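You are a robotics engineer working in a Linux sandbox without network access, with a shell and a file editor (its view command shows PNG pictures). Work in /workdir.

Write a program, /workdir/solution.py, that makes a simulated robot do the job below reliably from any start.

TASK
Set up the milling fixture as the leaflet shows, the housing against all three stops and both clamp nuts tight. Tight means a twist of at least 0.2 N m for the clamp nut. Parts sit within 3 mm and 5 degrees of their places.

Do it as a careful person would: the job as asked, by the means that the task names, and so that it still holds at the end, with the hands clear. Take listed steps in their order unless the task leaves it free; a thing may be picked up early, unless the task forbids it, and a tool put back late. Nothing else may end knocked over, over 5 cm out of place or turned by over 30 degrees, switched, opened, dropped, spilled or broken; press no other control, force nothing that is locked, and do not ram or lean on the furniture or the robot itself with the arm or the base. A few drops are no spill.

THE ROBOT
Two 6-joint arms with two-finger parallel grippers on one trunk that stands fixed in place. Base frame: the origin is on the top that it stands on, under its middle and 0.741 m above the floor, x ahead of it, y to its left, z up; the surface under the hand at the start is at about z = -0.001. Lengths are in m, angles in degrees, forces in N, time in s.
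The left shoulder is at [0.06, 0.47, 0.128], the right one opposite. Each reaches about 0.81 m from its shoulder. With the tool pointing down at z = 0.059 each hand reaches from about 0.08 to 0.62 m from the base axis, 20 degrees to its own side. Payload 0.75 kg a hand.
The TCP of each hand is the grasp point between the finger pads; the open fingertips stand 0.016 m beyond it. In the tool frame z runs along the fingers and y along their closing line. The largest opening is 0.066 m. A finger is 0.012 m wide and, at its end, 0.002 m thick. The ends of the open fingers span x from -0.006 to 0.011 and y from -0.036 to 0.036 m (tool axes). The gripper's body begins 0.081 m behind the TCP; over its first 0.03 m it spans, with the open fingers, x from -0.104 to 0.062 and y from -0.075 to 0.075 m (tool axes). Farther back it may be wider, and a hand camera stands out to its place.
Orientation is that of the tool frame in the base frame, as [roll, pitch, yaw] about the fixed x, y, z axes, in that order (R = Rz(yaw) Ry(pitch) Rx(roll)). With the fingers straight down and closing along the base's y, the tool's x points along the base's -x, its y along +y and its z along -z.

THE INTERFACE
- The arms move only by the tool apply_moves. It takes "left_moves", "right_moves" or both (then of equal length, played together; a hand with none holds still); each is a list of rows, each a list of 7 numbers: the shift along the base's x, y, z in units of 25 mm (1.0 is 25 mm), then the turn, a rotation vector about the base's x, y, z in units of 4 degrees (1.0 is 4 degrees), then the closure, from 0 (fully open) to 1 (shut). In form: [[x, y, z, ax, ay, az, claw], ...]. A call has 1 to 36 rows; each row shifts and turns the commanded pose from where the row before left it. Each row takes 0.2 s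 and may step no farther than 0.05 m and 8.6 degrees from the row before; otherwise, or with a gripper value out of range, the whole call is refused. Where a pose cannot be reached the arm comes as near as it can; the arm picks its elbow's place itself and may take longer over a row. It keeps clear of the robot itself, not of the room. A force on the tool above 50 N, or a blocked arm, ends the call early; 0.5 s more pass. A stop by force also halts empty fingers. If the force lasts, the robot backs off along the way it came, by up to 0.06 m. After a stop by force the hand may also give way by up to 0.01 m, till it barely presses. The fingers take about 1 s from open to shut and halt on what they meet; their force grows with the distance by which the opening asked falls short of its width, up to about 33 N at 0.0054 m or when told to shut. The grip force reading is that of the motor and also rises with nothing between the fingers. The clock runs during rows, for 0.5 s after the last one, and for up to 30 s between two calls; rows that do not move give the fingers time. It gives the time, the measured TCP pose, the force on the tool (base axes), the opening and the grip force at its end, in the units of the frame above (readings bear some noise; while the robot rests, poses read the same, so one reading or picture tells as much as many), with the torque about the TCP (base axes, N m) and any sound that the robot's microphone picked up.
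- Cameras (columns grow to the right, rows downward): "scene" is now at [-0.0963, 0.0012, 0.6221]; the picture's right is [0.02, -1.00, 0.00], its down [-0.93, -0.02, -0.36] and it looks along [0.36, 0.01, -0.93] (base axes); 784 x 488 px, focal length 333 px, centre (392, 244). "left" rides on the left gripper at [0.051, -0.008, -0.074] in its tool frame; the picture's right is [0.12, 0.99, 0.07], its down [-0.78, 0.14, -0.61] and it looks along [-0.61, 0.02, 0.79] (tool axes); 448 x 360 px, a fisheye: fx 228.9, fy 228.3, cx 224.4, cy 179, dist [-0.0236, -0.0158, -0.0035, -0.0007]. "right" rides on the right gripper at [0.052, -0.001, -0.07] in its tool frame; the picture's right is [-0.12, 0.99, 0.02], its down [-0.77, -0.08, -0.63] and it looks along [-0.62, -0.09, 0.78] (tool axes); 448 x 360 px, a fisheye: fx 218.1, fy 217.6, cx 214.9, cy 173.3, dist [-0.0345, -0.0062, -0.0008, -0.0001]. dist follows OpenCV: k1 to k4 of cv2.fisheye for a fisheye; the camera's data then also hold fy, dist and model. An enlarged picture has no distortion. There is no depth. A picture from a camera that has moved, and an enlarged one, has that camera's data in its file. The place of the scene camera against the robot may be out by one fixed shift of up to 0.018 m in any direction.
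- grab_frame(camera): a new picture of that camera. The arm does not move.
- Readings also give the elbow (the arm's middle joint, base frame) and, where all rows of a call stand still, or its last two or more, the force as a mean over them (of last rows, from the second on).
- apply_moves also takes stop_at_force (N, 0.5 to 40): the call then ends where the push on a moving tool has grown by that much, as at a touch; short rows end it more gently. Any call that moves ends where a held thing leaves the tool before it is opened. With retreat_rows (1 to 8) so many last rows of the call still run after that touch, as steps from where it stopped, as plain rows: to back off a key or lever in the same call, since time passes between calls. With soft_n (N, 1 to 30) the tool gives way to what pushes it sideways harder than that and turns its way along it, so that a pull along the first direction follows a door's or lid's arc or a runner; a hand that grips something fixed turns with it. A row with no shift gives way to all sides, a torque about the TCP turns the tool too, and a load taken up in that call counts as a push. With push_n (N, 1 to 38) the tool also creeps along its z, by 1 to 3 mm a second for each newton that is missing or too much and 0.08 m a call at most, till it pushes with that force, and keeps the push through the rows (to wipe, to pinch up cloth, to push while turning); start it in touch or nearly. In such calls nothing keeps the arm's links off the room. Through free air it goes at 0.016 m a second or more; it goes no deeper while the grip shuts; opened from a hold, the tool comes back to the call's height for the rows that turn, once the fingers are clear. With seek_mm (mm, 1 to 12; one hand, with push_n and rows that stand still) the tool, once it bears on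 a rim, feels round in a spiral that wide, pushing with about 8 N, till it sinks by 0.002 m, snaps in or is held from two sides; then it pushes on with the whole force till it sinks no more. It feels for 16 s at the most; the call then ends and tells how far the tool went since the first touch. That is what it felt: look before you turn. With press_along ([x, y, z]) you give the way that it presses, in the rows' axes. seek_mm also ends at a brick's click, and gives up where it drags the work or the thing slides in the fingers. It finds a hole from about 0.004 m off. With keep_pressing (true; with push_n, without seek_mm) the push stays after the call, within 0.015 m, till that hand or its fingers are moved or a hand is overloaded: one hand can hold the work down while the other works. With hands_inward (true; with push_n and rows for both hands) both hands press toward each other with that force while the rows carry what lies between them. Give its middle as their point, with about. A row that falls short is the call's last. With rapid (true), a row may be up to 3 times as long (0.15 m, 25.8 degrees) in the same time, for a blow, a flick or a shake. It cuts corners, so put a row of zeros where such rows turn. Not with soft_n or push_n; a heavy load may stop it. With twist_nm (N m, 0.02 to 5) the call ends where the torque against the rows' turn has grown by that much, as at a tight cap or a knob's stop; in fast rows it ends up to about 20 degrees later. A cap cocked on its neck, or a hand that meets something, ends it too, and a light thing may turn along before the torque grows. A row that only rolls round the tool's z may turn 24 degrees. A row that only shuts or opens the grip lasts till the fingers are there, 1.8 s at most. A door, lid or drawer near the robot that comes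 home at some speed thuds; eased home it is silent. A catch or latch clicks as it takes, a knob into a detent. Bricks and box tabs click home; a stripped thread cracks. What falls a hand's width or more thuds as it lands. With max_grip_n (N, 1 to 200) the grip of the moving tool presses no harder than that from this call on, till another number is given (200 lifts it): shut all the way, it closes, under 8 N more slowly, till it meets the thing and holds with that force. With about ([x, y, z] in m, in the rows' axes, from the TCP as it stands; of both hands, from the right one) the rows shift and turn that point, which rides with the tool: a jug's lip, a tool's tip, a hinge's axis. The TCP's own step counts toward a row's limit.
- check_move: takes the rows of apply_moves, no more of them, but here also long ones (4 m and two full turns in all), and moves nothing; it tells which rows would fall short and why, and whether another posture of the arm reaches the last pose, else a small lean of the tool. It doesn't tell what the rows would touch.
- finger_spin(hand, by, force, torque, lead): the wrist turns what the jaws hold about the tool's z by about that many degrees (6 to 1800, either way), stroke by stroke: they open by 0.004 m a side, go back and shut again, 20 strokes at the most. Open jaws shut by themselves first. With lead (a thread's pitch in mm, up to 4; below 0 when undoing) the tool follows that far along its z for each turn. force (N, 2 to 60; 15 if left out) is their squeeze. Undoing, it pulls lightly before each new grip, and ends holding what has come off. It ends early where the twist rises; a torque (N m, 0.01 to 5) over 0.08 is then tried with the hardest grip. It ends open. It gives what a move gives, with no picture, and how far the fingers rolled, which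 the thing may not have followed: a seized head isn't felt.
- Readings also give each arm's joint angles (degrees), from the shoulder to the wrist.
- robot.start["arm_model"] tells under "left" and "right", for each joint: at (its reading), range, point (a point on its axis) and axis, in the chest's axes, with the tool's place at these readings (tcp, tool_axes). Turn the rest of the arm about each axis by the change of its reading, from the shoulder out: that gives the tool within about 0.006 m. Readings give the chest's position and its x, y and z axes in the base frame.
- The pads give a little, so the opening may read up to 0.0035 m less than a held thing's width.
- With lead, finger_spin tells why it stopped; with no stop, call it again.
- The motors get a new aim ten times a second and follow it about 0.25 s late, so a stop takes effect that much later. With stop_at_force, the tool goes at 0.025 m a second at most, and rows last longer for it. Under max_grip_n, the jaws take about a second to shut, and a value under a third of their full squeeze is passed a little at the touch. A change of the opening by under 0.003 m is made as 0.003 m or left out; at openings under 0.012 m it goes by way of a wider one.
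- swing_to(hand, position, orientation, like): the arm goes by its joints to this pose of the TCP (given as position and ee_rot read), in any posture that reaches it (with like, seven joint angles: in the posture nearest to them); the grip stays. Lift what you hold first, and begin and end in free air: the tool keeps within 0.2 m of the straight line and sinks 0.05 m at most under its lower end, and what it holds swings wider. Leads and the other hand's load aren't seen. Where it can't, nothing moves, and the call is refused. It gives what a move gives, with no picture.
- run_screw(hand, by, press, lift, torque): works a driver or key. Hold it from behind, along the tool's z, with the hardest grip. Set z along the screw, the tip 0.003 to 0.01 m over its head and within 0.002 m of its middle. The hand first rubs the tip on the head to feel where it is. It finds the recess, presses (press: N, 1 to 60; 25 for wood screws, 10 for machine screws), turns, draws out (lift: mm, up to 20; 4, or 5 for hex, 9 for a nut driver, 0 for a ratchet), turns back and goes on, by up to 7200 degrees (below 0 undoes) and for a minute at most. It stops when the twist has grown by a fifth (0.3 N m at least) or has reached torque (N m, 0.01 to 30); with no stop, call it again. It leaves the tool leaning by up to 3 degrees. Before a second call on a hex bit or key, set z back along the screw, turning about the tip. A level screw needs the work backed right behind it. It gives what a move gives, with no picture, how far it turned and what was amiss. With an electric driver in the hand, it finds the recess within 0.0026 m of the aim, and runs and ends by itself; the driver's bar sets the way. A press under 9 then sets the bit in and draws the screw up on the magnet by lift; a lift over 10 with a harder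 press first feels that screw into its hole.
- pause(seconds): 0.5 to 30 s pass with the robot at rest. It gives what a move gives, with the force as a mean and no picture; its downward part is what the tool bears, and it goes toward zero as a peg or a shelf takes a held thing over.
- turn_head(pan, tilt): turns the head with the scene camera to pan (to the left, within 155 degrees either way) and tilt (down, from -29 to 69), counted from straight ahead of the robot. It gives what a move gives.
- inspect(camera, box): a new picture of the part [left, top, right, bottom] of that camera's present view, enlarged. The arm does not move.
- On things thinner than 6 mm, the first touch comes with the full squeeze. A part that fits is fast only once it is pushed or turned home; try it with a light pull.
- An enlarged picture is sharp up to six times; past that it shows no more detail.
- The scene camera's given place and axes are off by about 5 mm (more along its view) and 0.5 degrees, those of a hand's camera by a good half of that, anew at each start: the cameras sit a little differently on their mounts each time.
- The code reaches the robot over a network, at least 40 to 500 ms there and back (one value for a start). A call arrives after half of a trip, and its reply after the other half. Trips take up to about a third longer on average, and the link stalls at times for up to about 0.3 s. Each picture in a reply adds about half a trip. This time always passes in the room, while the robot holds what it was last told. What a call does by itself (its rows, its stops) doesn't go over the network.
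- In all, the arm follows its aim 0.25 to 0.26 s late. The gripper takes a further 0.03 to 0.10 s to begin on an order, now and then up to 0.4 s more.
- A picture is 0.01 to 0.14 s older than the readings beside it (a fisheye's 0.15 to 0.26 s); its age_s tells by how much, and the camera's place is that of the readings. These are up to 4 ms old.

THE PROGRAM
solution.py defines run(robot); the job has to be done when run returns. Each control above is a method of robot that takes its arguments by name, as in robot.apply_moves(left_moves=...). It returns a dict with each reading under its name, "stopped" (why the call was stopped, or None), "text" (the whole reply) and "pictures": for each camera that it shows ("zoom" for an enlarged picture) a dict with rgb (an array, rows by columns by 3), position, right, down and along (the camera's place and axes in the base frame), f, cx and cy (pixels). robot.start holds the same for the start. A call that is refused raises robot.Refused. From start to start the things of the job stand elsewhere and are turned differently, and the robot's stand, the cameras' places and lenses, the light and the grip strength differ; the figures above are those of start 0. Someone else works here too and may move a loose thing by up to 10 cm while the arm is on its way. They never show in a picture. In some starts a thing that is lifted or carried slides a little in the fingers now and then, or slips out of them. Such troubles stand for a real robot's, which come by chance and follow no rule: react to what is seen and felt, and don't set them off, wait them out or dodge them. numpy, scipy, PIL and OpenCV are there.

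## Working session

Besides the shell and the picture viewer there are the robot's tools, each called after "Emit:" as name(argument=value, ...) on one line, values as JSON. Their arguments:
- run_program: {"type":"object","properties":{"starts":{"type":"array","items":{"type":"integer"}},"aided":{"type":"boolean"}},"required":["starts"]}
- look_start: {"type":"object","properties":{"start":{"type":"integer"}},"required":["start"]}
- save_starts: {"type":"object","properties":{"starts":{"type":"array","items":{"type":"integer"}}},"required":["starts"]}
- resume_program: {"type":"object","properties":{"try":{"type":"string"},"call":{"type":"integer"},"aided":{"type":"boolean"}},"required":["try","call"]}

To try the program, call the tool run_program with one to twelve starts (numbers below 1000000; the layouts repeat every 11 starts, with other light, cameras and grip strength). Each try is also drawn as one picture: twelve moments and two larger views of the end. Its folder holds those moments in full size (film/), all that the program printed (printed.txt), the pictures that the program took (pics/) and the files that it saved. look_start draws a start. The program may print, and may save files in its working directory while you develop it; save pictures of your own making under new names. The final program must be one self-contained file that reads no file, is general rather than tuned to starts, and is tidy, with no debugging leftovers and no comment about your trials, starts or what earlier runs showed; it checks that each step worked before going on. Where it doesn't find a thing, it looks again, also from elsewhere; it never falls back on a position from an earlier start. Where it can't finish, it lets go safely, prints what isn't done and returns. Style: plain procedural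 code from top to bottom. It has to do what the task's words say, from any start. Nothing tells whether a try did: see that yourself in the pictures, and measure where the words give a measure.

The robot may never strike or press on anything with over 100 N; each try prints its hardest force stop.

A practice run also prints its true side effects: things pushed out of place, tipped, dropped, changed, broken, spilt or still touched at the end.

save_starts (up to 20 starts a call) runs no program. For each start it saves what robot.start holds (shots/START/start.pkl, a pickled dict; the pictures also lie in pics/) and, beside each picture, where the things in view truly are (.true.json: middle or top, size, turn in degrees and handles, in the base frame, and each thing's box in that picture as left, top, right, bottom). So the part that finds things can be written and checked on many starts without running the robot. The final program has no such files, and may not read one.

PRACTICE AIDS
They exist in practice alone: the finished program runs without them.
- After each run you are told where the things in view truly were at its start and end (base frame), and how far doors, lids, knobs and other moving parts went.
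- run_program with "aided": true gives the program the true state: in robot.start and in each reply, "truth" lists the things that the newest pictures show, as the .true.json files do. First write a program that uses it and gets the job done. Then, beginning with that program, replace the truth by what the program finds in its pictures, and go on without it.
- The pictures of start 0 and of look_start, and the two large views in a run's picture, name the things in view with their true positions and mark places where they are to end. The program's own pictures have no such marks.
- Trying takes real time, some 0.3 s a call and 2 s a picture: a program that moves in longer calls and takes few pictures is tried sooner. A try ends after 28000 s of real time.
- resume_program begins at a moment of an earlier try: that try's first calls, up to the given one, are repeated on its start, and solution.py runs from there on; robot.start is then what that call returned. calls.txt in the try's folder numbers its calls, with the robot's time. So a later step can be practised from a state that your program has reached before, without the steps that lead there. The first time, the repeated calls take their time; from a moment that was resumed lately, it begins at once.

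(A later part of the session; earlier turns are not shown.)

```bash
cd /workdir && ls && wc -l src/*.py && cat src/h_survey.py
```

```text
__pycache__
build.py
chk.py
dev.py
e.py
e1.py
e2.py
e3.py
ed.py
ev.sh
exam.pkl
f.sh
f2.sh
k0.py
lg.py
lib.py
lib_keep.py
mont.py
o1.txt
o2.txt
obs.pkl
pics
resume.txt
runs
shots
solution.py
src
src_021
src_029
src_030
src_033
start0
strapcases.pkl
t1.py
t10.py
t11.py
t12.py
t13.py
t14.py
t15.py
t16.py
t17.py
t18.py
t19.py
t2.py
t20.py
t21.py
t22.py
t23.py
t24.py
t25.py
t26.py
t27.py
t28.py
t29.py
t3.py
t30.py
t31.py
t32.py
t33.py
t34.py
t35.py
t36.py
t37.py
t38.py
t39.py
t4.py
t40.py
t41.py
t42.py
t43.py
t44.py
t45.py
t46.py
t47.py
t48.py
t49.py
t5.py
t50.py
t6.py
t60.py
t61.py
t62.py
t63.out
t63.py
t64.py
t7.py
t8.py
t9.py
v
v0.py
x1.py
x10.py
x2.py
x3.py
x4.py
x5.py
x6.py
x7.py
x8.py
x9.py
    72 src/a_base.py
   148 src/b_shapes.py
   220 src/c_arm.py
   146 src/d_cam.py
    91 src/dbg.py
   143 src/e_match.py
   102 src/f_world.py
    81 src/g_calib.py
   266 src/h_survey.py
   225 src/i_plan.py
   108 src/j_look.py
   190 src/k_handle.py
    67 src/l_nut.py
   166 src/z_main.py
  2025 total
# ---------------------------------------------------------------- finding the parts

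def pixel_index(view, points):
    return tuple(np.clip(project(view, points)[:, ::-1] + .5, 0, np.array(view["rgb"].shape[:2]) - 1).astype(int).T)


def tints(view, points):
    if "tints" not in view:
        view["tints"] = cv2.blur(view["tone"], (5, 5)) @ np.float32([[1 / 3, 1, 0], [1 / 3, -1, 1], [1 / 3, 0, -1]])
    return view["tints"][pixel_index(view, points)]


def changed(view, points):
    """Which points look otherwise than at the start."""
    return view["change"][pixel_index(view, points)] > .12 if "change" in view else np.zeros(len(points))


def has_colour(view, points, colour):
    """Which points show a colour. Where the picture has changed a part may lie that mirrors other things than before."""
    middle, spread = COLOURS[colour]
    return (np.abs(tints(view, points) - view["grey"] - middle) / spread).max(1) < 1 + 1.2 * changed(view, points)


def plate_grey(job, view):
    spots = np.array(list(itertools.product(range(-120, 121, 20), (-58, -30, 8, 58), [0])))
    return np.median(tints(view, apply(job["plate"], spots * job["scale"])), axis=0)


def ground(low, high, cell):
    return np.mgrid[low[0]:high[0]:cell, low[1]:high[1]:cell, 0:1].reshape(3, -1).T


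def table_views(job):
    """Enlarged pictures of the table from the head, each with the places that it is to be searched at."""
    views = []
    for x, y in itertools.product((-140, 150, 440), (-620, -207, 207)):
        view = scene_view(job, box_corners((x - 30, y - 30, 0), (min(x + 320, 690), y + 445, 50)))
        change = np.abs(cv2.blur(view["tone"] - job["first tones"].setdefault((x, y), view["tone"]), (5, 5))).max(2)
        view.update(grey=job["grey"], change=cv2.blur(change, (7, 7)))
        places = ground((x, y), (min(x + 290, 660), y + 415), 2.5)
        beside_the_mast = (places[:, 0] > 50) | (np.abs(places[:, 1]) > 50)
        likely = (places[:, 0] < 445) | changed(view, places + UP * (job["table"] + 8))
        views.append(dict(view, places=places[beside_the_mast & likely]))
    return views


def distinct(entries, apart, most):
    """The best of entries that begin with a score and a pose, without those that are much the same as a better one."""
    chosen = []
    for score, T, *rest in sorted(entries, key=lambda entry: -entry[0]):
        if len(chosen) < most and all(norm((T - U)[:3, 3]) > apart or (T * U)[:3, :3].sum() < 2 for _, U, *_ in chosen):
            chosen.append((score, T, *rest))
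    return chosen


def search(job, views, kind, rests, around, cell=2.5, most=8):
    """Pairs of score and pose for a shape in one of the poses that it can rest in. What is new in a picture counts more."""
    form, scale = SHAPES[kind], job["scale"]
    top, rough, found = apply(rests[0], form["corners"] * scale)[:, 2].max(), [], []
    for view in views:
        free = view["places"][~hidden(view["places"] + UP * top, view["pose"][:3, 3], around)]
        for rest in rests:
            places = free
            for spot, colour in form["spots"]:
                places = places[has_colour(view, places + apply(scaled(rest, scale), spot), colour)]
            patches = places[:, :2] // (60 * cell) @ [100, 1]
            for near in (places[patches == patch] for patch in np.unique(patches)):
                frame, new = shifted(rest, near.mean(0)), .15 * changed(view, near + middle_of(job, kind, rest))
                scores = new + sweep(view, form, scaled(frame, scale), floor_under(frame), near - near.mean(0), cell)
                rough += [(scores[i], shifted(rest, near[i]), view, new[i]) for i in np.argsort(-scores)[:40] if scores[i] > .15]
    for _, T, view, new in distinct(rough, .3 * form["size"], most):
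        T, score = refine([(view, floor_under(T) + around)], form, T, scale, resting_freedom(form, T, 2 * cell, 5), 1.5 * cell)
        found.append((score + new, T))
    return found


def resting_poses(job, kind, tumble=(), height=0):
    """A part turned all round at a height over the table or, if it has tumbled, with its lowest spot on the table."""
    corners = SHAPES[kind]["corners"] @ tumbled(*tumble).T
    origin = -corners[corners[:, 2] < corners[:, 2].min() + .1].mean(0) if tumble else UP * height
    T = pose(UP * job["table"] + origin * job["scale"], tumbled(*tumble))
    return [pose(rotation=rot_z(yaw)) @ T for yaw in np.arange(0, 360, 7.5 if shows_turn(SHAPES[kind], T) else 360)]


def on_top(job, view, lowest=0):
    """A view whose places are raised where a rack, the plate or the housing stands."""
    places = view["places"] + UP * lowest * job["scale"]
    housings = [placed(job, "housing", thing["pose"]) for thing in job["things"] if thing["kind"] == "housing"]
    for solids, frame in [*job["racks"], placed(job, "plate", job["plate"]), *housings]:
        top = apply(frame, solids[0]["corners"])[:, 2].max()
        places[distances(places * [1, 1, 0] + UP * (top - 1), solids[:1], frame) < 0, 2] = top - job["table"]
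    return dict(view, places=places)


def seen_at(job, views, kind, T, around=()):
    """How well a part shows close to a pose, and its pose there."""
    view = min(views, key=lambda view: norm(view["places"] - T[:3, 3], axis=1).min())
    freedom = resting_freedom(SHAPES[kind], T, 2, 2)
    return refine([(view, [*floor_under(T), *around])], SHAPES[kind], T, job["scale"], freedom, 2.5)[::-1]


def sightings(job, views, kind, step):
    """Pairs of score and pose for the parts of a kind. Once a step is in hand they may have fallen, or be in its seat."""
    form, around = SHAPES[kind], [body for body in bodies(job, racks=False) if body[0] is not MAST]
    if not step:
        return search(job, views, kind, resting_poses(job, kind, height=form["pegged"] * RACK_HEIGHT), around)
    raised = [on_top(job, view, resting_height(kind, ())) for view in views]
    finds = search(job, raised, kind, resting_poses(job, kind), around)
    raised = [on_top(job, view) for view in views]
    for tumble in form["tumbles"]:
        rests = resting_poses(job, kind, tumble)
        finds += [(score - (.08 if tumble[0] % 90 else .03), T) for score, T in search(job, raised, kind, rests, around)]
    for height in {"strap": (0, 10), "nut": (0, -3, -6)}.get(kind, [0]) if step[0] == kind else []:
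        finds.append(seen_at(job, views, kind, shifted(seat_pose(job, step[1]), UP * height), around))
    return finds


def stands_alone(job, kind, T):
    """Whether a part at T neither cuts into a known thing nor is one of its own kind seen at a wrong height."""
    middle = middle_of(job, kind, T)
    inside = middle + .7 * (np.r_[apply(T, SHAPES[kind]["solids"][0]["corners"] * job["scale"]), [middle]] - middle)
    in_line = np.r_[inside, middle + np.outer(np.arange(-32, 33, 4), unit(job["camera"][:3, 3] - middle))]
    gaps = [distances(in_line if thing["kind"] == kind else inside, *placed(job, thing["kind"], thing["pose"]))
            for thing in job["things"]]
    gaps += [distances(inside, solids[:1], frame) + 6 for solids, frame in (*job["racks"], placed(job, "plate", job["plate"]))]
    return np.concatenate(gaps).min() > 0


def watch(job, aim, distance, sides):
    """Take the nearer hand to look at a spot on a slant, from the easiest of some sides. Gives that arm, or None."""
    arm = job["arms"][int(aim[1] < 0)]
    make_way(job, arm)
    arm["claw"] = 0.0
    goals = [pointing_down(aim + rot_z(side) @ [-.55, 0, .84] * (distance + more), side) for more in (0, 50) for side in sides]
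    room = [min(5, leeway(arm, T), clearance(job, T, WIDEST) - 8, norm((T[:3, 3] - arm["shoulder"])[:2]) - 180) for T in goals]
    return arm if max(room) > 0 and travel(job, arm, goals[np.argmax(room)]) else None


def fit_at_rest(job, kind, T, sights, tilt):
    """Fit a part to several views. Gives how much of their edges it explains, less if it leans, its score and its pose."""
    form, scale = SHAPES[kind], job["scale"]
    T = refine(sights, form, T, scale, on_a_top(T, 3, 5 * shows_turn(form, T), 3, tilt), 3)[0]
    gap = apply(T, form["corners"] * scale)[:, 2].min() - job["table"]
    if gap < 3:
        T = refine(sights, form, shifted(T, -gap * UP), scale, on_a_top(T, 2, 3 * shows_turn(form, T), .15), 2)[0]
    scores = np.array([refine([sight], form, T, scale, np.eye(6)[:, :3] * .4, 1)[1] for sight in sights])
    counts = [len(seen_edges(view, form, scaled(T, scale), others)[0]) + 1 for view, others in sights]
    leaning = np.abs(T[2, :3]).max() < .9999
    return (scores - .35 - .04 * leaning) @ counts * stands_alone(job, kind, T), np.average(scores, weights=counts), T


def best_pose(job, kind, middle, sights):
    """Of all poses that a part can rest in near a place, the one that the views bear out best; None if none fits."""
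    form, scale, fits = SHAPES[kind], job["scale"], []
    shifts = np.mgrid[-20:21:2.5, -20:21:2.5, -25:26:2.5].reshape(3, -1).T
    for tumble in [(), *form["tumbles"]]:
        lowest, finds = resting_height(kind, tumble) * scale + job["table"] - 2, []
        for rest in resting_poses(job, kind, tumble):
            T = shifted(rest, middle - middle_of(job, kind, rest))
            steps = shifts[shifts[:, 2] + T[2, 3] > min(lowest, T[2, 3] + 20)]
            scores = sum(sweep(view, form, scaled(T, scale), others[:1] + floor_under(T), steps, 2.5) for view, others in sights)
            finds += [(scores[i], shifted(T, steps[i])) for i in np.argsort(-scores)[:30]]
        fits += [fit_at_rest(job, kind, T, sights, tilt) for _, T in distinct(finds, 6, 3) for tilt in (0, 6)]
    for m, s, T in sorted(fits, key=lambda fit: -fit[0])[:3]: trace("fit", m, s, middle_of(job, kind, T), "up", T[2, :3], versus(job, kind, T))  #DBG
    DBG["fits"] = fits  #DBG
    explained, score, T = max(fits, key=lambda fit: fit[0])
    return T if explained > 6 * len(sights) and score > .39 else None


def examine(job, kind, T):
    """Look with a hand from two sides, across its length if can be, at what may be a part. Gives its pose, or None."""
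    middle, reach, sights = middle_of(job, kind, T), SHAPES[kind]["size"] / 3 + 18, []
    sides = heading(T[:, 0]) + np.array([65, -65, 115, -115, 90, -90, 35, -35, 145, -145, 0, 180])
    for _ in range(2):
        arm = watch(job, middle, 110, sides)
        if arm:
            sights.append((hand_view(arm, box_corners(middle - reach, middle + reach)), [own_fingers(arm), *bodies(job)]))
            sides = sides[np.abs(wrapped(sides - heading(-tool_pose(arm)[:, 0]))) > 58]
    log("EXAMINE", kind, middle, [view["id"] for view, _ in sights], versus(job, kind, T))  #DBG
    return best_pose(job, kind, middle, sights) if sights else None


def survey(job, views, step=None):
    """Add the lacking parts to the known things, the likeliest first. Once a step is in hand, each is examined first."""
    found, examined = [], []
    for kind in lacking(job):
        for score, T in sightings(job, views, kind, step):
            found.append((score - min(.2, norm((T - job["last seen"].get(kind, T))[:2, 3]) / 1500), score, kind, T))
    for rank, score, kind, T in sorted(found, key=lambda entry: -entry[0]):
        middle = middle_of(job, kind, T)
        if stands_alone(job, kind, T) and score > .27: trace("survey", kind, score, T[:3, 3], rank, "up", T[2, :3], kind in lacking(job), versus(job, kind, T))  #DBG
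        if score < .3 or kind not in lacking(job) or not stands_alone(job, kind, T):
            continue
        if step:
            if len(examined) > 7 or any(other == kind and norm(middle - place) < 18 for other, place in examined):
                continue
            examined.append((kind, middle))
            T = examine(job, kind, T)
        if T is not None:
            job["things"].append({"kind": kind, "pose": T, "seat": None, "done": False, "meant for": step and step[1],
                                  "examined": bool(step)})


def find_plate(job):
    """Find the plate again from the head, with whatever is on it by now."""
    def fit(T):
        parts = [placed(job, thing["kind"], T @ inv(here) @ thing["pose"]) for thing in job["things"] if thing["seat"]]
        return refine([(view, parts)], SHAPES["plate"], T, job["scale"], on_a_top(T, 4, 1), 5)

    here = job["plate"]
    view = scene_view(job, here[:3, 3] + box_corners((-190, -270, 0), (190, 270, 0)))
    fits = [fit(here)]
    log("plate from the head", fits[0][1], (fits[0][0] - here)[:3, 3])  #DBG
    if fits[0][1] < .5:
        view.update(places=ground(here[:2, 3] - 130, here[:2, 3] + 130, 3), grey=job["grey"])
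        rests = [pose(UP * here[2, 3], rot_z(turn) @ here[:3, :3]) for turn in range(-50, 51, 2)]
        fits += [fit(T) for _, T in search(job, [view], "plate", rests, [], 3, 3)]
        log("PLATE searched", [(f[1], (f[0] - here)[:3, 3]) for f in fits])  #DBG
    plate, score = max(fits, key=lambda entry: entry[1])
    if score > .35:
        set_plate(job, plate)


def hand_table_views(job):
    """Pictures of the table from the hands, for what the head can't see."""
    views = []
    for y, x in itertools.product((-450, -225, 0, 225, 450), (70, 290)):
        aim = np.array([x, y, job["table"]])
        arm = watch(job, aim, 240, range(0, 360, 30))
        if arm:
            view = hand_view(arm, aim + box_corners((-140, -140, 0), (140, 140, 30)))
            views.append(dict(view, places=ground(aim - 115, aim + 115, 2.5), grey=arm["grey"]))
    return views


def find_leaflet(job):
    view = scene_view(job, np.array([(260, -420, 0), (260, 420, 0), (560, -380, 200), (560, 380, 200)]))
    view.update(places=ground((240, -260), (560, 300), 8), grey=job["grey"])
    rests = [pose(UP * job["table"], rot_z(yaw) * size / job["scale"])
             for yaw in range(-118, -61, 4) for size in np.arange(.91, 1.1, .03)]
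    for score, T in search(job, [view], "leaflet", rests, [], 8, 1):
        log("leaflet", score, T[:3, 3], heading(T[:, 0]))  #DBG
        job["things"] = [{"kind": "leaflet", "pose": T, "seat": None, "done": True}]


def find_wall(job):
    """A wall stands a little beyond the table's right edge, which may be out of view. Gives its frame, with y into the room."""
    view = scene_view(job, box_corners((150, -850, 0), (480, -430, 0)))
    x, y = np.mgrid[190:430:8, -800:-490:3]
    warmth = tints(view, np.c_[x.ravel(), y.ravel(), np.full(x.size, job["table"])])[:, 1:].sum(1).reshape(x.shape)
    edge = y[0, ndimage.gaussian_filter1d(warmth, 3, order=1, mode="nearest").argmax(1)]
    slope, offset = theilslopes(edge, x[:, 0])[:2]
    log("wall", offset, slope, np.median(np.abs(edge - offset - slope * x[:, 0])))  #DBG
    if np.median(np.abs(edge - offset - slope * x[:, 0])) > 8:
        slope, offset = 0, y.min()
    return pose((0, min(offset - 45, -590), 0), rot_z(np.arctan(slope) / DEG))


def note_racks(job):
    """The racks lie under the rows of pegged parts."""
    feet = [thing["pose"][:3, 3] for thing in job["things"] if SHAPES[thing["kind"]]["pegged"]]
    for a, b in itertools.combinations(feet, 2):
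        length = norm(b - a) / job["scale"]
        if length < 74:
            frame = scaled(pose(a, rot_z(heading(b - a))), job["scale"])
            job["racks"].append(([cuboid(-34, length + 34, -24, 24, -RACK_HEIGHT, 0, 99)], frame))
```

```bash
cd /workdir && cat t64.py && tail -5 t63.out; ls -la exam.pkl; ps aux | grep t63 | head; cat t63.py
```

```text
# offline first survey: weakest true and strongest false find
from t31 import *
import time
lib.versus=lambda *a:''
for a in sys.argv[1:]:
    run='%s_start%s'%tuple(a.split('_'))
    n0=min(int(os.path.basename(f)[2:-4]) for f in glob.glob('runs/'+run+'/ck*'));J=ck(run,n0);it0=iter(range(n0-8,n0+1));J['first tones']={}
    lib.scene_view=lambda *a:lv('runs/'+run,next(it0));V=table_views(J);J['things']=J['things'][:1];J['racks']=[]
    R=[];lib.trace=lambda *a:R.append(a);survey(J,V)
    print(a,*['%s %.2f %s%s;'%(r[1],r[2],r[3][:2].round(),'' if r[7] else ' NO') for r in [r for r in R if r[7]][-2:]+[r for r in R if not r[7]][:2]],flush=True)
-rw-r--r-- 1 agent agent 18423 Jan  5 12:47 exam.pkl
agent    11953  0.0  0.0   4320  2660 ?        S    12:47   0:00 grep t63
from t42 import *
lib.trace=lambda *a:None
out=[]
for d in sorted(glob.glob('runs/03[1234]_start*')):
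    L=open(d+'/log.txt').readlines();seen=[]
    for a,b in zip(L,L[1:]):
        if 'EXAMINE ' in a and ' fit ' in b and float(b.split('fit')[1].split()[0])>9:
            tag='%s_%s:%s'%(d[5:8],d.split('start')[1],a.split()[0][1:])
            try: J,kind,mid,S=case(tag)
            except Exception as e: continue
            if any(norm(mid-m)<10 for m in seen): continue
            seen.append(mid)
            if kind not in('strap','nut','setting block','housing') and 'TRUE' in b and norm(np.array(b.split('TRUE[')[1].split(']')[0].split(),float))<9 and float(b.split('fit')[1].split()[0])>45: continue
            best_pose(J,kind,mid,S);F=[]
            for m,s,T in lib.DBG['fits']:
                f=scaled(T,J['scale'])
                F.append((m,s,T,sum(len(seen_edges(v,SHAPES[kind],f,o)[0]) for v,o in S),sum(len(seen_edges(v,SHAPES[kind],f,o[:1])[0]) for v,o in S),sum(len(seen_edges(v,SHAPES[kind],f,floor_under(T))[0]) for v,o in S)))
            out.append((tag,kind,mid,len(S),b,F));pickle.dump(out,open('exam.pkl','wb'))
print('done')
```

```bash
cd /workdir && cat src/a_base.py src/b_shapes.py src/e_match.py
```

```text
"""Set up the milling fixture as the leaflet shows.

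Lengths are in mm and angles in degrees; poses are 4x4 matrices in the base frame.
Shapes are given at nominal size; their common scale is measured at each start.
"""
import itertools

import cv2
import numpy as np
from numpy.linalg import inv, norm
from scipy import ndimage
from scipy.optimize import least_squares
from scipy.spatial.transform import Rotation
from scipy.stats import theilslopes

DEG = np.pi / 180
UP = np.array([0.0, 0.0, 1.0])


# ---------------------------------------------------------------- poses

def rot_x(angle):
    c, s = np.cos(angle * DEG), np.sin(angle * DEG)
    return np.array([[1, 0, 0], [0, c, -s], [0, s, c]])


def rot_y(angle):
    c, s = np.cos(angle * DEG), np.sin(angle * DEG)
    return np.array([[c, 0, s], [0, 1, 0], [-s, 0, c]])


def rot_z(angle):
    c, s = np.cos(angle * DEG), np.sin(angle * DEG)
    return np.array([[c, -s, 0], [s, c, 0], [0, 0, 1]])


def pose(position=(0, 0, 0), rotation=np.eye(3)):
    T = np.eye(4)
    T[:3, :3], T[:3, 3] = rotation, position
    return T


def from_vector(v):
    return pose(v[:3], cv2.Rodrigues(np.asarray(v[3:6], float) * DEG)[0])


def to_vector(T):
    return np.r_[T[:3, 3], Rotation.from_matrix(T[:3, :3]).as_rotvec() / DEG]


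def apply(T, points):
    return np.asarray(points, float) @ T[:3, :3].T + T[:3, 3]


def shifted(T, step):
    return pose(T[:3, 3] + step, T[:3, :3])


def unit(v):
    return v / (norm(v, axis=-1, keepdims=True) + 1e-12)


def angle_between(a, b):
    return np.arccos(np.clip(unit(a) @ unit(b), -1, 1)) / DEG


def heading(v):
    return np.arctan2(v[1], v[0]) / DEG


def wrapped(angle):
    return (angle + 180) % 360 - 180
# ---------------------------------------------------------------- shapes

def ring(radius, z, x=0.0, y=0.0):
    turn = np.arange(32) * np.pi / 16
    return np.c_[x + radius * np.cos(turn), y + radius * np.sin(turn), np.full(32, z)]


def oblong(x0, x1, y0, y1, z):
    return np.array([(x0, y0, z), (x1, y0, z), (x1, y1, z), (x0, y1, z)], float)


def edge_points(a, b, normal, other, spacing):
    """Rows of point, direction and the normals of the two faces that meet along the edge from a to b."""
    count = max(1, round(norm(b - a) / spacing))
    return [np.r_[a + (b - a) * t, unit(b - a), normal, other] for t in (np.arange(count) + .5) / count]


def solid(*outlines, spacing=2.0):
    """A convex body through the given outlines: its faces and points along its edges."""
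    outlines = np.array(outlines, float)
    middle = outlines.mean((0, 1))
    ahead = np.roll(outlines, -1, 1)
    sides = unit(np.cross(ahead[1:] - outlines[:-1], outlines[1:] - ahead[:-1]))
    caps = [np.broadcast_to(unit(np.cross(o[1] - o[0], o[2] - o[1])), (1, *o.shape)) for o in outlines[[0, -1]]]
    normals, anchors = np.concatenate([caps[0], sides, caps[1]]), np.concatenate([outlines[:1], outlines])
    normals = normals * np.sign(((anchors - middle) * normals).sum(-1, keepdims=True))
    edges = []
    for i, j in np.ndindex(outlines.shape[:2]):
        edges += edge_points(outlines[i, j], ahead[i, j], normals[i, j], normals[i + 1, j], spacing)
        if i:
            edges += edge_points(outlines[i - 1, j], outlines[i, j], normals[i, j - 1], normals[i, j], spacing)
    corners = outlines.reshape(-1, 3)
    normals = np.unique(normals.reshape(-1, 3).round(6), axis=0)
    return {"normals": normals, "offsets": (corners @ normals.T).max(0), "edges": np.array(edges),
            "corners": corners, "middle": middle, "radius": norm(corners - middle, axis=1).max()}


def turned(*profile, x=0.0, y=0.0):
    return solid(*[ring(radius, z, x, y) for radius, z in profile])


def cuboid(x0, x1, y0, y1, z0, z1, spacing=2.0):
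    return solid(oblong(x0, x1, y0, y1, z0), oblong(x0, x1, y0, y1, z1), spacing=spacing)


def mark(outline, normal=UP):
    """The edge of a bore or a label on a face."""
    return np.array([row for a, b in zip(outline, np.roll(outline, -1, 0)) for row in edge_points(a, b, normal, 0 * UP, 2)])


def shape(solids, marks=(), **facts):
    """A part's solids with the facts about it.

    spots: points and their colours; grips: places along x where it is held across y; grip_height: how low the
    fingertips go; twins: turns after which it looks much the same. For a part that has fallen, tumbles: the turns about
    y and z at which it lies or leans; waist: the height at which it is held; crosswise: turns to its other grips.
    """
    corners = np.concatenate([s["corners"] for s in solids] + [edges[:, :3] for edges in marks])
    facts = {"grips": [0], "tumbles": [], "twins": [], "crosswise": [], "round": False, "pegged": False, **facts}
    return dict(facts, solids=solids, edges=np.concatenate([s["edges"] for s in solids] + list(marks)), corners=corners,
                middle=(corners.min(0) + corners.max(0)) / 2, size=norm(np.ptp(corners, axis=0)))


def shank(y=0.0):
    return turned((3.9, -13), (4.87, -12), (4.87, 0), y=y)


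def pin(colour, *profile):
    height = profile[-1][1]
    return shape([turned(*profile), shank()], spots=[((0, 0, height - 2), colour)], round=True, pegged=True,
                 grip_height=max(2.7, height - 18), waist=max(6, height - 14), crosswise=[rot_x(90), rot_x(-90)],
                 tumbles=[(90, 0), (180, 0), (62, 0), (118, 0), (140, 0)])


PLATE_HEIGHT, RACK_HEIGHT, SHANK_LENGTH = 22, 20, 13
STUD_TOP, STUD_SHOULDER, NUT_TRAVEL, PITCH = 63, 52.5, 7, 1.25
TIGHT, MOST_TWIST = 0.2, 0.6
HOLE_RADIUS = 5.17
# The plate's frame lies in the middle of its top, x to the right and y away as seen from its front.
HOLES = np.array([(x, y, 0) for x, y in (
    (-38, 18), (-38, -18), (38, 0), (-34, 38), (34, 38), (-60, -21), (-118, 0), (118, 0),
    (70, -48), (94, -48), (-82, 48), (82, 48), (-82, -48), (0, -48))], float)
# Middle and leeway of brightness, red against green and green against blue, counted from the plate's grey.
COLOURS = {"gold": ((-.3, .23, 1.05), (.5, .22, .57)), "black": ((-.9, 0, 0), (.52, .14, .14)),
           "grey": ((0, 0, 0), (.38, .09, .12)), "white": ((.5, 0, 0), (.6, .08, .1)),
           "red": ((-.45, .92, .13), (.6, .5, .55)), "blue": ((-.43, -.1, -.68), (.45, .25, .38))}
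STRAP_SIDE = np.array([(-45.75, 0, .7), (44.75, 0, .7), (44.75, 0, 5.25), (28, 0, 11.8), (-45.75, 0, 11.8)])
LEAFLET_SIDE = np.array([(0, 0, 0), (0, 190, 0), (0, 150, 265)])
SHAPES = {
    "rest pad": pin("gold", (8, 0), (8, 11.5), (7.6, 12)),
    "stop pin": pin("black", (9.5, 0), (9.5, 21), (9.2, 22.6), (8.5, 24.4), (7.5, 26)),
    "heel post": pin("grey", (8, 0), (8, 41), (7, 42)),
    "housing": shape([cuboid(-50, 50, -28, 28, 0, 30, 3)],
                     [mark(ring(15, 30, -10)), mark(oblong(12, 33, -6, 6, 30)),
                      mark(ring(4.25, 30, 22, 14)[::2]), mark(ring(4.25, 30, 22, -14)[::2])],
                     spots=[((22.5, 0, 30), "blue")], grip_height=12),
    "setting block": shape([cuboid(-10.7, 10.7, -19.8, -.2, 15.9, 27.3), cuboid(-10.7, 10.7, -19.8, 19.8, 0, 15.9),
                            shank(-12), shank(12)], [mark(oblong(-10, 10, 1, 19, 16))],
                           spots=[((0, -10, 24), "red")], pegged=True, grip_height=4, waist=9, crosswise=[rot_z(90)],
                           tumbles=[(90, 0), (90, 90), (90, 180), (90, 270), (180, 0), (149, 270)]),
    "strap": shape([solid(STRAP_SIDE - [0, 11.8, 0], STRAP_SIDE + [0, 11.8, 0], spacing=2.5)],
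                   [mark(ring(5.25, 12)[::2]), mark(ring(5.25, 0)[::2], -UP)],
                   spots=[((x, 0, 8), "black") for x in (-36, -18, 18)], grips=[0, -20, 20, -36, 36], grip_height=2.7,
                   twins=[rot_z(180)], waist=6, crosswise=[rot_x(90)], tumbles=[(90, 90), (90, 180), (90, 270), (180, 0)]),
    "nut": shape([turned((14, 5.75), (14, 14.2), (13.2, 15)), turned((8.6, 0), (8.6, 5.75))],
                 [mark(ring(4.9, 15)), mark(ring(4.9, 0), -UP)],
                 spots=[(spot, "white") for spot in ring(9, 15)[::11]], round=True, grip_height=3.5, twins=[rot_y(180)],
                 waist=9.5, crosswise=[rot_x(90), rot_x(-90)], tumbles=[(90, 0), (180, 0)]),
    "leaflet": shape([solid(LEAFLET_SIDE - [210, 0, 0], LEAFLET_SIDE + [210, 0, 0], spacing=10)],
                     spots=[((x, 23, 40), "white") for x in (-182, 182)]),
    "plate": shape([cuboid(-140, 140, -70, 70, -PLATE_HEIGHT, 0, 6)]
                   + [turned((5, 0), (5, 51), (4, 53), x=x) for x in (-82, 82)]
                   + [turned((3.9, 53), (3.9, 59.5), (2.7, STUD_TOP), x=x) for x in (-82, 82)],
                   [mark(ring(HOLE_RADIUS, 0, x, y)) for x, y, _ in HOLES] + [mark(oblong(-140, -100, -70, -62, 0))],
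                   spots=[((-120, -66, 0), "red")]),
}
# The leaflet's steps in their order: each part and its seat in the plate's frame (x, y, z, turn).
# A nut's seat is where its thread takes; the one next to the side stop comes first, so as not to draw the housing off it.
STEPS = ([("rest pad", (*hole, 0)) for hole in HOLES[:3]] + [("stop pin", (*hole, 0)) for hole in HOLES[3:6]]
         + [("housing", (-.5, .5, 12, 0))] + [("heel post", (*hole, 0)) for hole in HOLES[6:8]]
         + [("setting block", (82, -48, 0, -90)), ("strap", (-82, 0, 42, 0)), ("strap", (82, 0, 42, 180)),
            ("nut", (-82, 0, 61, 0)), ("nut", (82, 0, 61, 0))])

# The mast and the feet of the arms, in the base frame.
MAST = [turned((50, 0), (50, 45)), turned((32, 45), (32, 110)),
        solid(oblong(-22, 22, -22, 22, 110), oblong(-118, -74, -22, 22, 470), spacing=99)]
ARM_FOOT = [cuboid(-215, 102, -102, 102, -10, 8, 99), cuboid(-170, 0, -55, 55, 8, 80, 99),
            turned((80, 8), (80, 80)), turned((60, 80), (60, 170))]
FLOOR = [cuboid(-60, 60, -60, 60, -20, 0, 99)]

# The gripper in the tool's frame. A finger is given as on the +y side with the jaws shut.
WIDEST = 66
FINGERTIPS = np.array([3.5, 0, 16.2])
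PADS = FINGERTIPS - 5 * UP
FINGER_END = (oblong(-1.4, 8.5, 0, 1.55, 16.2), oblong(-15.8, 16.8, 3.95, 19.6, -25))
FINGER_ROOT = (oblong(-19, 20, 4, 23, -25), oblong(-28, 31, 4, 27, -38), oblong(-28, 31, 4, 27, -81))

HAND = [(oblong(*sides, z0), oblong(*sides, z1)) for *sides, z0, z1 in (
    (20, 66, -28, 28, -66, -105), (-28, 28, -75, 75, -81, -105), (-112, 0, -36, 36, -98, -145), (-35, 35, -40, 40, -105, -230))]


def fingers(width, sections):
    return [solid(*(np.array(outlines) + [0, width / 2, 0]) * [1, side, 1], spacing=1.0)
            for outlines in sections for side in (1, -1)]


def scaled(T, scale):
    return pose(T[:3, 3], T[:3, :3] * scale)
# ---------------------------------------------------------------- matching shapes to pictures

def hidden(points, eye, around):
    """Which points lie behind one of the bodies around, each a pair of solids and their frame."""
    covered = np.zeros(len(points), bool)
    for solids, frame in around:
        back = inv(frame)
        origin = apply(back, eye)
        sight = apply(back, points) - origin
        for body in solids:
            if not (norm(np.cross(unit(sight), body["middle"] - origin), axis=1) < body["radius"]).any():
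                continue
            rate = sight @ body["normals"].T + 1e-9
            crossing = (body["offsets"] - .15 - body["normals"] @ origin) / rate
            enter, leave = np.where(rate < 0, crossing, 0).max(1), np.where(rate > 0, crossing, 1).min(1)
            covered |= np.maximum(enter, 0) < np.minimum(leave, 1)
    return covered


def seen_edges(view, form, frame, others=()):
    """The rows of a shape's edge points that show in a view, and which of them are on its outline."""
    eye = view["pose"][:3, 3]
    edges = form["edges"]
    sight = unit(apply(inv(frame), eye) - edges[:, :3])
    first, second = (sight * edges[:, 6:9]).sum(1), (sight * edges[:, 9:]).sum(1)
    crease = ((edges[:, 6:9] * edges[:, 9:]).sum(1) < .95) & (np.minimum(first, second) > .1)
    outline = (first > 0) != (second > 0)
    edges, outline = edges[crease | outline], outline[crease | outline]
    free = ~hidden(apply(frame, edges[:, :3]), eye, [(form["solids"], frame), *others])
    return edges[free], outline[free]


def edge_pixels(view, edges, frame):
    """Pixels of edge points and the unit normals of the edges in the picture."""
    pixels = project(view, apply(frame, edges[:, :3]))
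    along = unit(project(view, apply(frame, edges[:, :3] + .1 * edges[:, 3:6])) - pixels)
    return pixels, along[:, ::-1] * [1, -1]


def pixels_per_mm(view, point):
    return view["f"] / max(apply(inv(view["pose"]), point)[2], 1)


def gradients(view, blur):
    """Steps of brightness and hue across and down the picture."""
    key = ("gradients", round(blur * 4))
    if key not in view:
        blur = key[1] / 4
        mixed = view["tone"] @ np.float32([[1 / 3, 1.4, 0], [1 / 3, -1.4, 1], [1 / 3, 0, -1]])
        smooth = cv2.GaussianBlur(mixed, (0, 0), blur) * np.float32(np.hypot(blur, 1) * 2.5 / 8)
        view[key] = cv2.Sobel(smooth, -1, 1, 0), cv2.Sobel(smooth, -1, 0, 1)
    return view[key]


def edge_strength(across, down, normal_x, normal_y):
    """The step across an edge of the given normal, and how surely that is such an edge, from 0 to 1."""
    step = ((across * normal_x + down * normal_y) ** 2).sum(-1)
    whole = (across ** 2 + down ** 2).sum(-1) + 1e-9
    return np.sqrt(step), step / (step + .12 ** 2) * (step / whole) ** 4


def nearest_edges(view, pixels, normals, window, blur):
    """For each edge point the offset to the likeliest edge along its normal, and that edge's strength."""
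    offsets = np.linspace(-window, window, 2 * int(window / .5) + 3)
    spots = pixels[:, None] + normals[:, None] * offsets[:, None]
    step, strength = edge_strength(*(sample(g, spots) for g in gradients(view, blur)), *normals.T[:, :, None, None])
    left, middle, right = step[:, :-2], step[:, 1:-1], step[:, 2:]
    strength = strength[:, 1:-1] * (middle > left) * (middle >= right)
    pick = np.arange(len(pixels)), (strength * middle ** .3 * np.exp(-(offsets[1:-1] / window) ** 2)).argmax(1)
    between = (left - right)[pick] / np.minimum(2 * (left - 2 * middle + right)[pick], -1e-6)
    return offsets[1:-1][pick[1]] + np.clip(between, -1, 1) * (offsets[1] - offsets[0]), strength[pick]


def refine(sights, form, guess, scale, freedom, window):
    """Fit a shape's edges to pairs of a view and the bodies that may hide it.

    The columns of freedom are the shifts and turns, in the shape's frame, that are to be expected.
    Gives the pose and the share of its edges that the pictures bear out.
    """
    x, score = np.zeros(freedom.shape[1]), 0.0
    for reach in (window, window, window * .6, window * .4, 0, 0):
        T = guess @ from_vector(freedom @ x)
        terms = []
        for view, others in sights:
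            edges, outline = seen_edges(view, form, scaled(T, scale), others)
            pixels, normals = edge_pixels(view, edges, scaled(T, scale))
            inside = in_picture(view, pixels, 3)
            if inside.sum() < 12:
                continue
            edges, outline, pixels, normals = edges[inside], outline[inside], pixels[inside], normals[inside]
            zoom = pixels_per_mm(view, apply(T, edges[:, :3].mean(0) * scale))
            fine = max(.9, .3 * zoom)
            span = max(reach * zoom, 2 * fine)
            offsets, strength = nearest_edges(view, pixels, normals, span, max(.7, .14 * zoom))
            slopes = [((project(view, apply(guess @ from_vector(freedom @ (x + dx)), edges[:, :3] * scale)) - pixels)
                       * normals).sum(1) / .01 for dx in np.eye(len(x)) * .01]
            terms.append(np.c_[np.transpose(slopes) / fine, offsets / fine, strength, np.where(outline, 1, .4),
                               np.full(len(pixels), .35 * span / fine)])
        if not terms:
            return T, 0.0
        terms = np.concatenate(terms)
        slopes, (offsets, strength, worth, limit) = terms[:, :-4], terms[:, -4:].T
        change = np.zeros(len(x))
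        for _ in range(6):
            weights = strength * worth / (1 + ((slopes @ change - offsets) / limit) ** 2) ** 2 * .5
            change = np.linalg.solve((slopes.T * weights) @ slopes + np.eye(len(x)), (slopes.T * weights) @ offsets - x)
        x += change
        score = np.average(strength * np.exp(-(slopes @ change - offsets) ** 2 / 2), weights=worth)
    return guess @ from_vector(freedom @ x), score


def edge_maps(view, shrink):
    """Widened edge strengths for eight directions in the picture made smaller."""
    key = ("maps", shrink)
    if key not in view:
        across, down = (cv2.resize(g, None, fx=1 / shrink, fy=1 / shrink, interpolation=cv2.INTER_LINEAR)
                        for g in gradients(view, .7 * shrink))
        maps = [edge_strength(across, down, *np.float32(rot_z(22.5 * i)[:2, 0]))[1] for i in range(8)]
        view[key] = np.array([np.pad(cv2.blur(cv2.dilate(m, np.ones((3, 3))), (3, 3)) - .7 * cv2.blur(m, (13, 13)), 1)
                              for m in maps])
    return view[key]


def sweep(view, form, frame, others, shifts, cell):
    """Rough scores of a shape at many shifts from its frame."""
    edges, outline = seen_edges(view, form, frame, others)
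    edges = np.concatenate([edges[outline], edges[~outline][::2]])
    if len(edges) < 12:
        return np.zeros(len(shifts))
    edges = edges[np.linspace(0, len(edges) - 1, min(len(edges), 70)).astype(int)]
    normals = edge_pixels(view, edges, frame)[1]
    direction = np.round(np.arctan2(normals[:, 1], normals[:, 0]) * 8 / np.pi).astype(int) % 8
    shrink = max(1, round(cell * pixels_per_mm(view, frame[:3, 3]) / 2))
    maps = edge_maps(view, shrink)
    pixels = (project(view, apply(frame, edges[:, :3]) + shifts[:, None]) + .5) / shrink + 1
    column, row = np.clip(pixels, 0, np.array(maps.shape[:0:-1]) - 1).astype(int).transpose(2, 0, 1)
    return maps[direction, row, column].mean(1)


def on_a_top(T, spread, turn, height=0.0, tilt=0.0):
    """The freedom of a thing that lies on something: it may slide and turn, and little else."""
    back = T[:3, :3].T
    return np.kron(np.eye(2), back) * [spread, spread, height, tilt, tilt, turn]
```

```bash
cd /workdir && cat src/f_world.py src/z_main.py
```

```text
# ---------------------------------------------------------------- what stands where

def placed(job, kind, T):
    return SHAPES[kind]["solids"], scaled(T, job["scale"])


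def bodies(job, without=None, racks=True):
    """Everything that is known to stand in the room, as pairs of solids and their frame."""
    held = [arm["held"] for arm in job["arms"]]
    things = [thing for thing in job["things"] if not any(thing is other for other in (without, *held))]
    return ([placed(job, thing["kind"], thing["pose"]) for thing in things] + job["racks"] * racks
            + [placed(job, "plate", job["plate"]), (MAST, pose())]
            + [(ARM_FOOT, pose(arm["shoulder"] * [1, 1, 0])) for arm in job["arms"]])


def bodies_near(job, without, T):
    return [body for body in bodies(job, without) if body[0] is MAST or norm((body[1] - T)[:2, 3]) < 400]


def distances(points, solids, frame):
    """About how far each point lies outside a body, up to 30 mm."""
    local, gaps = apply(inv(frame), points), np.full(len(points), 30.0)
    for body in solids:
        near = ((local - body["middle"]) ** 2).sum(1) < (body["radius"] + 30) ** 2
        if near.any():
            gaps[near] = np.minimum(gaps[near], (local[near] @ body["normals"].T - body["offsets"]).max(1))
    return gaps


def lattice(outlines, counts):
    """Points all through a body between oblong outlines."""
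    a, b, c = (t.reshape(-1, 1) for t in np.meshgrid(*(np.linspace(0, 1, n) for n in counts)))
    layers = [o[0] + a * (o[1] - o[0]) + b * (o[3] - o[0]) for o in outlines]
    return np.concatenate([low + c * (high - low) for low, high in zip(layers, layers[1:])])


FINGER_POINTS = np.r_[lattice(FINGER_END, (5, 3, 9)), lattice(FINGER_ROOT, (6, 3, 4))]
HAND_POINTS = np.concatenate([lattice(part, (6, 6, 3)) for part in HAND])


def hand_gaps(job, T, width, around):
    """The room between the hand at T and the table and each body, less a margin that grows behind the fingertips."""
    finger = FINGER_POINTS + [0, width / 2, 0]
    points = np.r_[finger, finger * [1, -1, 1], HAND_POINTS]
    margin, points = .5 + .05 * (FINGERTIPS[2] - points[:, 2]), apply(T, points)
    return np.array([(gaps - margin).min() for gaps in
                     [points[:, 2] - job["table"], apply(inv(job["arms"][1]["wall"]), points)[:, 1] + 15]
                     + [distances(points, *body) for body in around]])


def clearance(job, T, width):
    return hand_gaps(job, T, width, bodies(job)).min()


def tumbled(pitch=0, spin=0):
    return rot_y(pitch) @ rot_z(spin)


def seat_pose(job, seat):
    """A seat is a place in the plate's frame with a turn about z; one on the table also tells the part's tumble."""
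    return job["plate"] @ pose(np.array(seat[:3]) * job["scale"], rot_z(seat[3]) @ tumbled(*seat[4:]))


def on_the_table(seat):
    return len(seat) > 4


def upright(T):
    return T[2, 2] > .9


def shows_turn(form, T):
    return not form["round"] or abs(T[2, 2]) < .9


def resting_freedom(form, T, spread, turn, height=0.0):
    """The freedom of a part at rest; the slope of one that leans is open too."""
    leaning = np.abs(T[2, :3]).max() < .98
    return on_a_top(T, spread, turn * shows_turn(form, T), height + leaning, 6 * leaning)


def floor_under(T):
    """What hides the pegs of a part that stands upright at T."""
    return [(FLOOR, T)] if upright(T) else []


def middle_of(job, kind, T):
    return apply(T, SHAPES[kind]["middle"] * job["scale"])


def resting_height(kind, tumble):
    return -(SHAPES[kind]["corners"] @ tumbled(*tumble)[2]).min()


def open_steps(job):
    return [step for step in STEPS if not any(thing["done"] and thing["seat"] == step[1] for thing in job["things"])]


def lacking(job):
    """The kinds of which not all parts have been found."""
    known = [thing["kind"] for thing in job["things"]]
    return [kind for kind in dict(STEPS) if known.count(kind) < sum(step[0] == kind for step in STEPS)]
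# ---------------------------------------------------------------- the job

def measure_robot(job, pan, tilt):
    """Find the plate from the head and measure both arms against it. Tells whether that worked."""
    job["robot"].turn_head(pan=pan, tilt=tilt)
    job["lens"] = job["robot"].grab_frame(camera="scene")["pictures"]["scene"]
    job["camera"] = given_camera(job["lens"])
    view = scene_view(job, box_corners((20, -290, 14), (380, 290, 14)) + [0, 8 * pan, 0])
    seen = sight_plate(view, pose((200, 8 * pan, 14), rot_z(-90)), 1, (290, 180), 180)
    if not seen:
        return False
    job["first plate"], job["sight"] = view["pose"] @ inv(seen[0]), (seen[0], sight_weight(seen[1]))
    for arm in job["arms"]:
        arm["sights"] = []
    job.pop("fit", None)
    misfit = adjust(job)
    job["grey"] = plate_grey(job, dict(view, pose=job["camera"]))
    job["arms"][1]["wall"] = find_wall(job)
    find_leaflet(job)
    for arm in job["arms"]:
        for sight in CALIBRATION_VIEWS:
            look_at_plate(job, arm, *sight)
            if len(arm["sights"]) == 1 or sight is CALIBRATION_VIEWS[-1]:
                misfit = adjust(job)
        park(job, arm)
    return misfit < 2 and all(len(arm["sights"]) >= 5 for arm in job["arms"])


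def get_ready(job):
    """Measure the robot and find the parts. Tells whether the work can begin."""
    for arm in job["arms"]:
        move(arm, [shifted(tool_pose(arm), UP * 20), parking_pose(arm)], rest=2)
        look_at_fingers(arm)
    if not any(measure_robot(job, pan, tilt) for pan, tilt in ((0, 66), (0, 63), (12, 66), (-12, 66))):
        return False
    find_leaflet(job)
    survey(job, table_views(job))
    if lacking(job):
        log("HAND VIEWS at first", lacking(job))  #DBG
        survey(job, hand_table_views(job))
    note_racks(job)
    return True


def next_part(job, kind, seat):
    """The part that is on its way to a seat, or else of the loose ones of its kind the one toward the seat's side."""
    loose = [thing for thing in job["things"] if thing["kind"] == kind and not thing["done"]]
    begun = [arm["held"] for arm in job["arms"] if arm["held"]] or [thing for thing in loose if thing["meant for"] == seat]
    rank = sorted(step[1] for step in open_steps(job) if step[0] == kind).index(seat)
    loose = begun or sorted(loose, key=lambda thing: -thing["pose"][1, 3])[:rank + 1]
    return loose[-1] if loose else None


def look_round(job, step):
    """See anew where the plate and the loose parts are: from the head and, if the step's part is lacking, from the hands."""
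    for arm in job["arms"]:
        park(job, arm)
    find_plate(job)
    if any(arm["held"] for arm in job["arms"]):
        return
    views = table_views(job)
    for thing in job["things"]:
        around = [body for body in bodies(job, thing, racks=False) if body[0] is not MAST]
        if not thing["done"] and (thing["meant for"] == step[1] or seen_at(job, views, thing["kind"], thing["pose"], around)[0] < .3):
            log("LOST", thing["kind"], thing["pose"][:3, 3])  #DBG
            forget(job, thing)
    survey(job, views, step)
    if step[0] in lacking(job):
        log("HAND VIEWS")  #DBG
        survey(job, hand_table_views(job), step)


def sits_right(job, thing, seat):
    off = inv(seat_pose(job, seat)) @ thing["pose"]
    turn = 0 if SHAPES[thing["kind"]]["round"] else heading(off[:, 0])
    if not near_seat(job, thing, seat):
        return False
    log("placed", thing["kind"], off[:3, 3], turn)  #DBG
    if thing["kind"] == "housing":
        gaps = apply(off, HOLES[3:6]) - HOLES[3:6]
        allowed = .2 * job["presses"] + (.1 if job["checked"] else -.3)
        return max(-gaps[0, 1], -gaps[1, 1], gaps[2, 0]) < allowed and norm(off[:2, 3]) < 3
    return thing["kind"] == "nut" or norm(off[:3, 3]) < 2.5 and abs(turn) < 3


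def advance(job, thing, seat):
    """Carry a part to its seat or to a stopover, unless it sits right already. Tells whether that went as planned."""
    thing["meant for"] = seat
    carry = plan_carry(job, thing, seat)
    if not carry:
        if thing["examined"] and not any(arm["held"] for arm in job["arms"]) and not near_seat(job, thing, seat):
            nudge(job, thing)
        return False
    arm = carry["arm"]
    make_way(job, arm)
    if not (arm["held"] or approach(job, thing, carry) and (sits_right(job, thing, seat) or take_hold(job, thing, carry))):
        job["failed"].append(carry["from"]["pose"] @ carry["grip"])
        return False
    if arm["held"] and not put_down(job, thing, carry):
        job["failed"] += [carry["to"]["pose"] @ carry["grip"]] * int(holding(arm))
        return False
    if sits_right(job, thing, seat):
        thing["seat"] = seat
        thing["done"] = thing["kind"] != "nut" or tighten(job, thing, carry)
    return True


def recover(job, step, stuck):
    """After a mishap: note a part that has left the fingers, put one back that won't go in, and look round."""
    for arm in job["arms"]:
        if arm["held"] and not holding(arm):
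            arm["held"]["pose"] = tool_pose(arm)
            forget(job, arm["held"])
            arm["held"], arm["claw"], job["checked"] = None, 0.0, False
        elif arm["held"] and stuck:
            put_back(job, arm)
    look_round(job, step)


def work(job):
    """Take the leaflet's steps in their order. Before a nut goes on, the parts that it will clamp are checked again."""
    tries = dict.fromkeys(STEPS, 0)
    while open_steps(job) and max(tries.values()) < 12:
        step = kind, seat = open_steps(job)[0]
        held = any(arm["held"] for arm in job["arms"])
        if kind == "nut" and not job["checked"] and not held:
            job["checked"] = True
            clamped = [nut[0] for nut in job["twists"]]
            for thing in job["things"]:
                if thing["kind"] == "housing" and not clamped or thing["kind"] == "strap" and thing["seat"][0] not in clamped:
                    thing["done"] = False
            continue
        checkpoint(job)  #DBG
        tries[step] += 1
        thing = next_part(job, kind, seat)
        if not (thing and advance(job, thing, seat)):
            log("TROUBLE", kind, [(bool(arm["held"]), arm["width"]) for arm in job["arms"]])  #DBG
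            tries[step] += 3 * (not thing)
            recover(job, step, held)


def finish(job):
    """Let go of what is still held, take the hands clear and tell what isn't done."""
    for arm in job["arms"]:
        if arm["held"]:
            put_back(job, arm)
        park(job, arm)
    for kind, seat in open_steps(job):
        print(f"Not done: the {kind} at ({seat[0]:.0f}, {seat[1]:.0f}) mm on the plate.")
    final_report(job); gap_report(job)  #DBG


def run(robot):
    robot = Spy(robot)  #DBG
    job = {"robot": robot, "things": [], "racks": [], "failed": [], "last seen": {}, "first tones": {}, "twists": {},
           "presses": 0, "checked": False}
    if restore(job): work(job); return finish(job)  #DBG
    job["arms"] = [make_arm(robot, side) for side in ("left", "right")]
    if not get_ready(job):
        print("Not done: all steps, as the fixture's plate could not be found and measured.")
        return
    try:
        work(job)
    except robot.Refused as refusal:
        print(f"The robot refused a call: {refusal}")
    finish(job)
```

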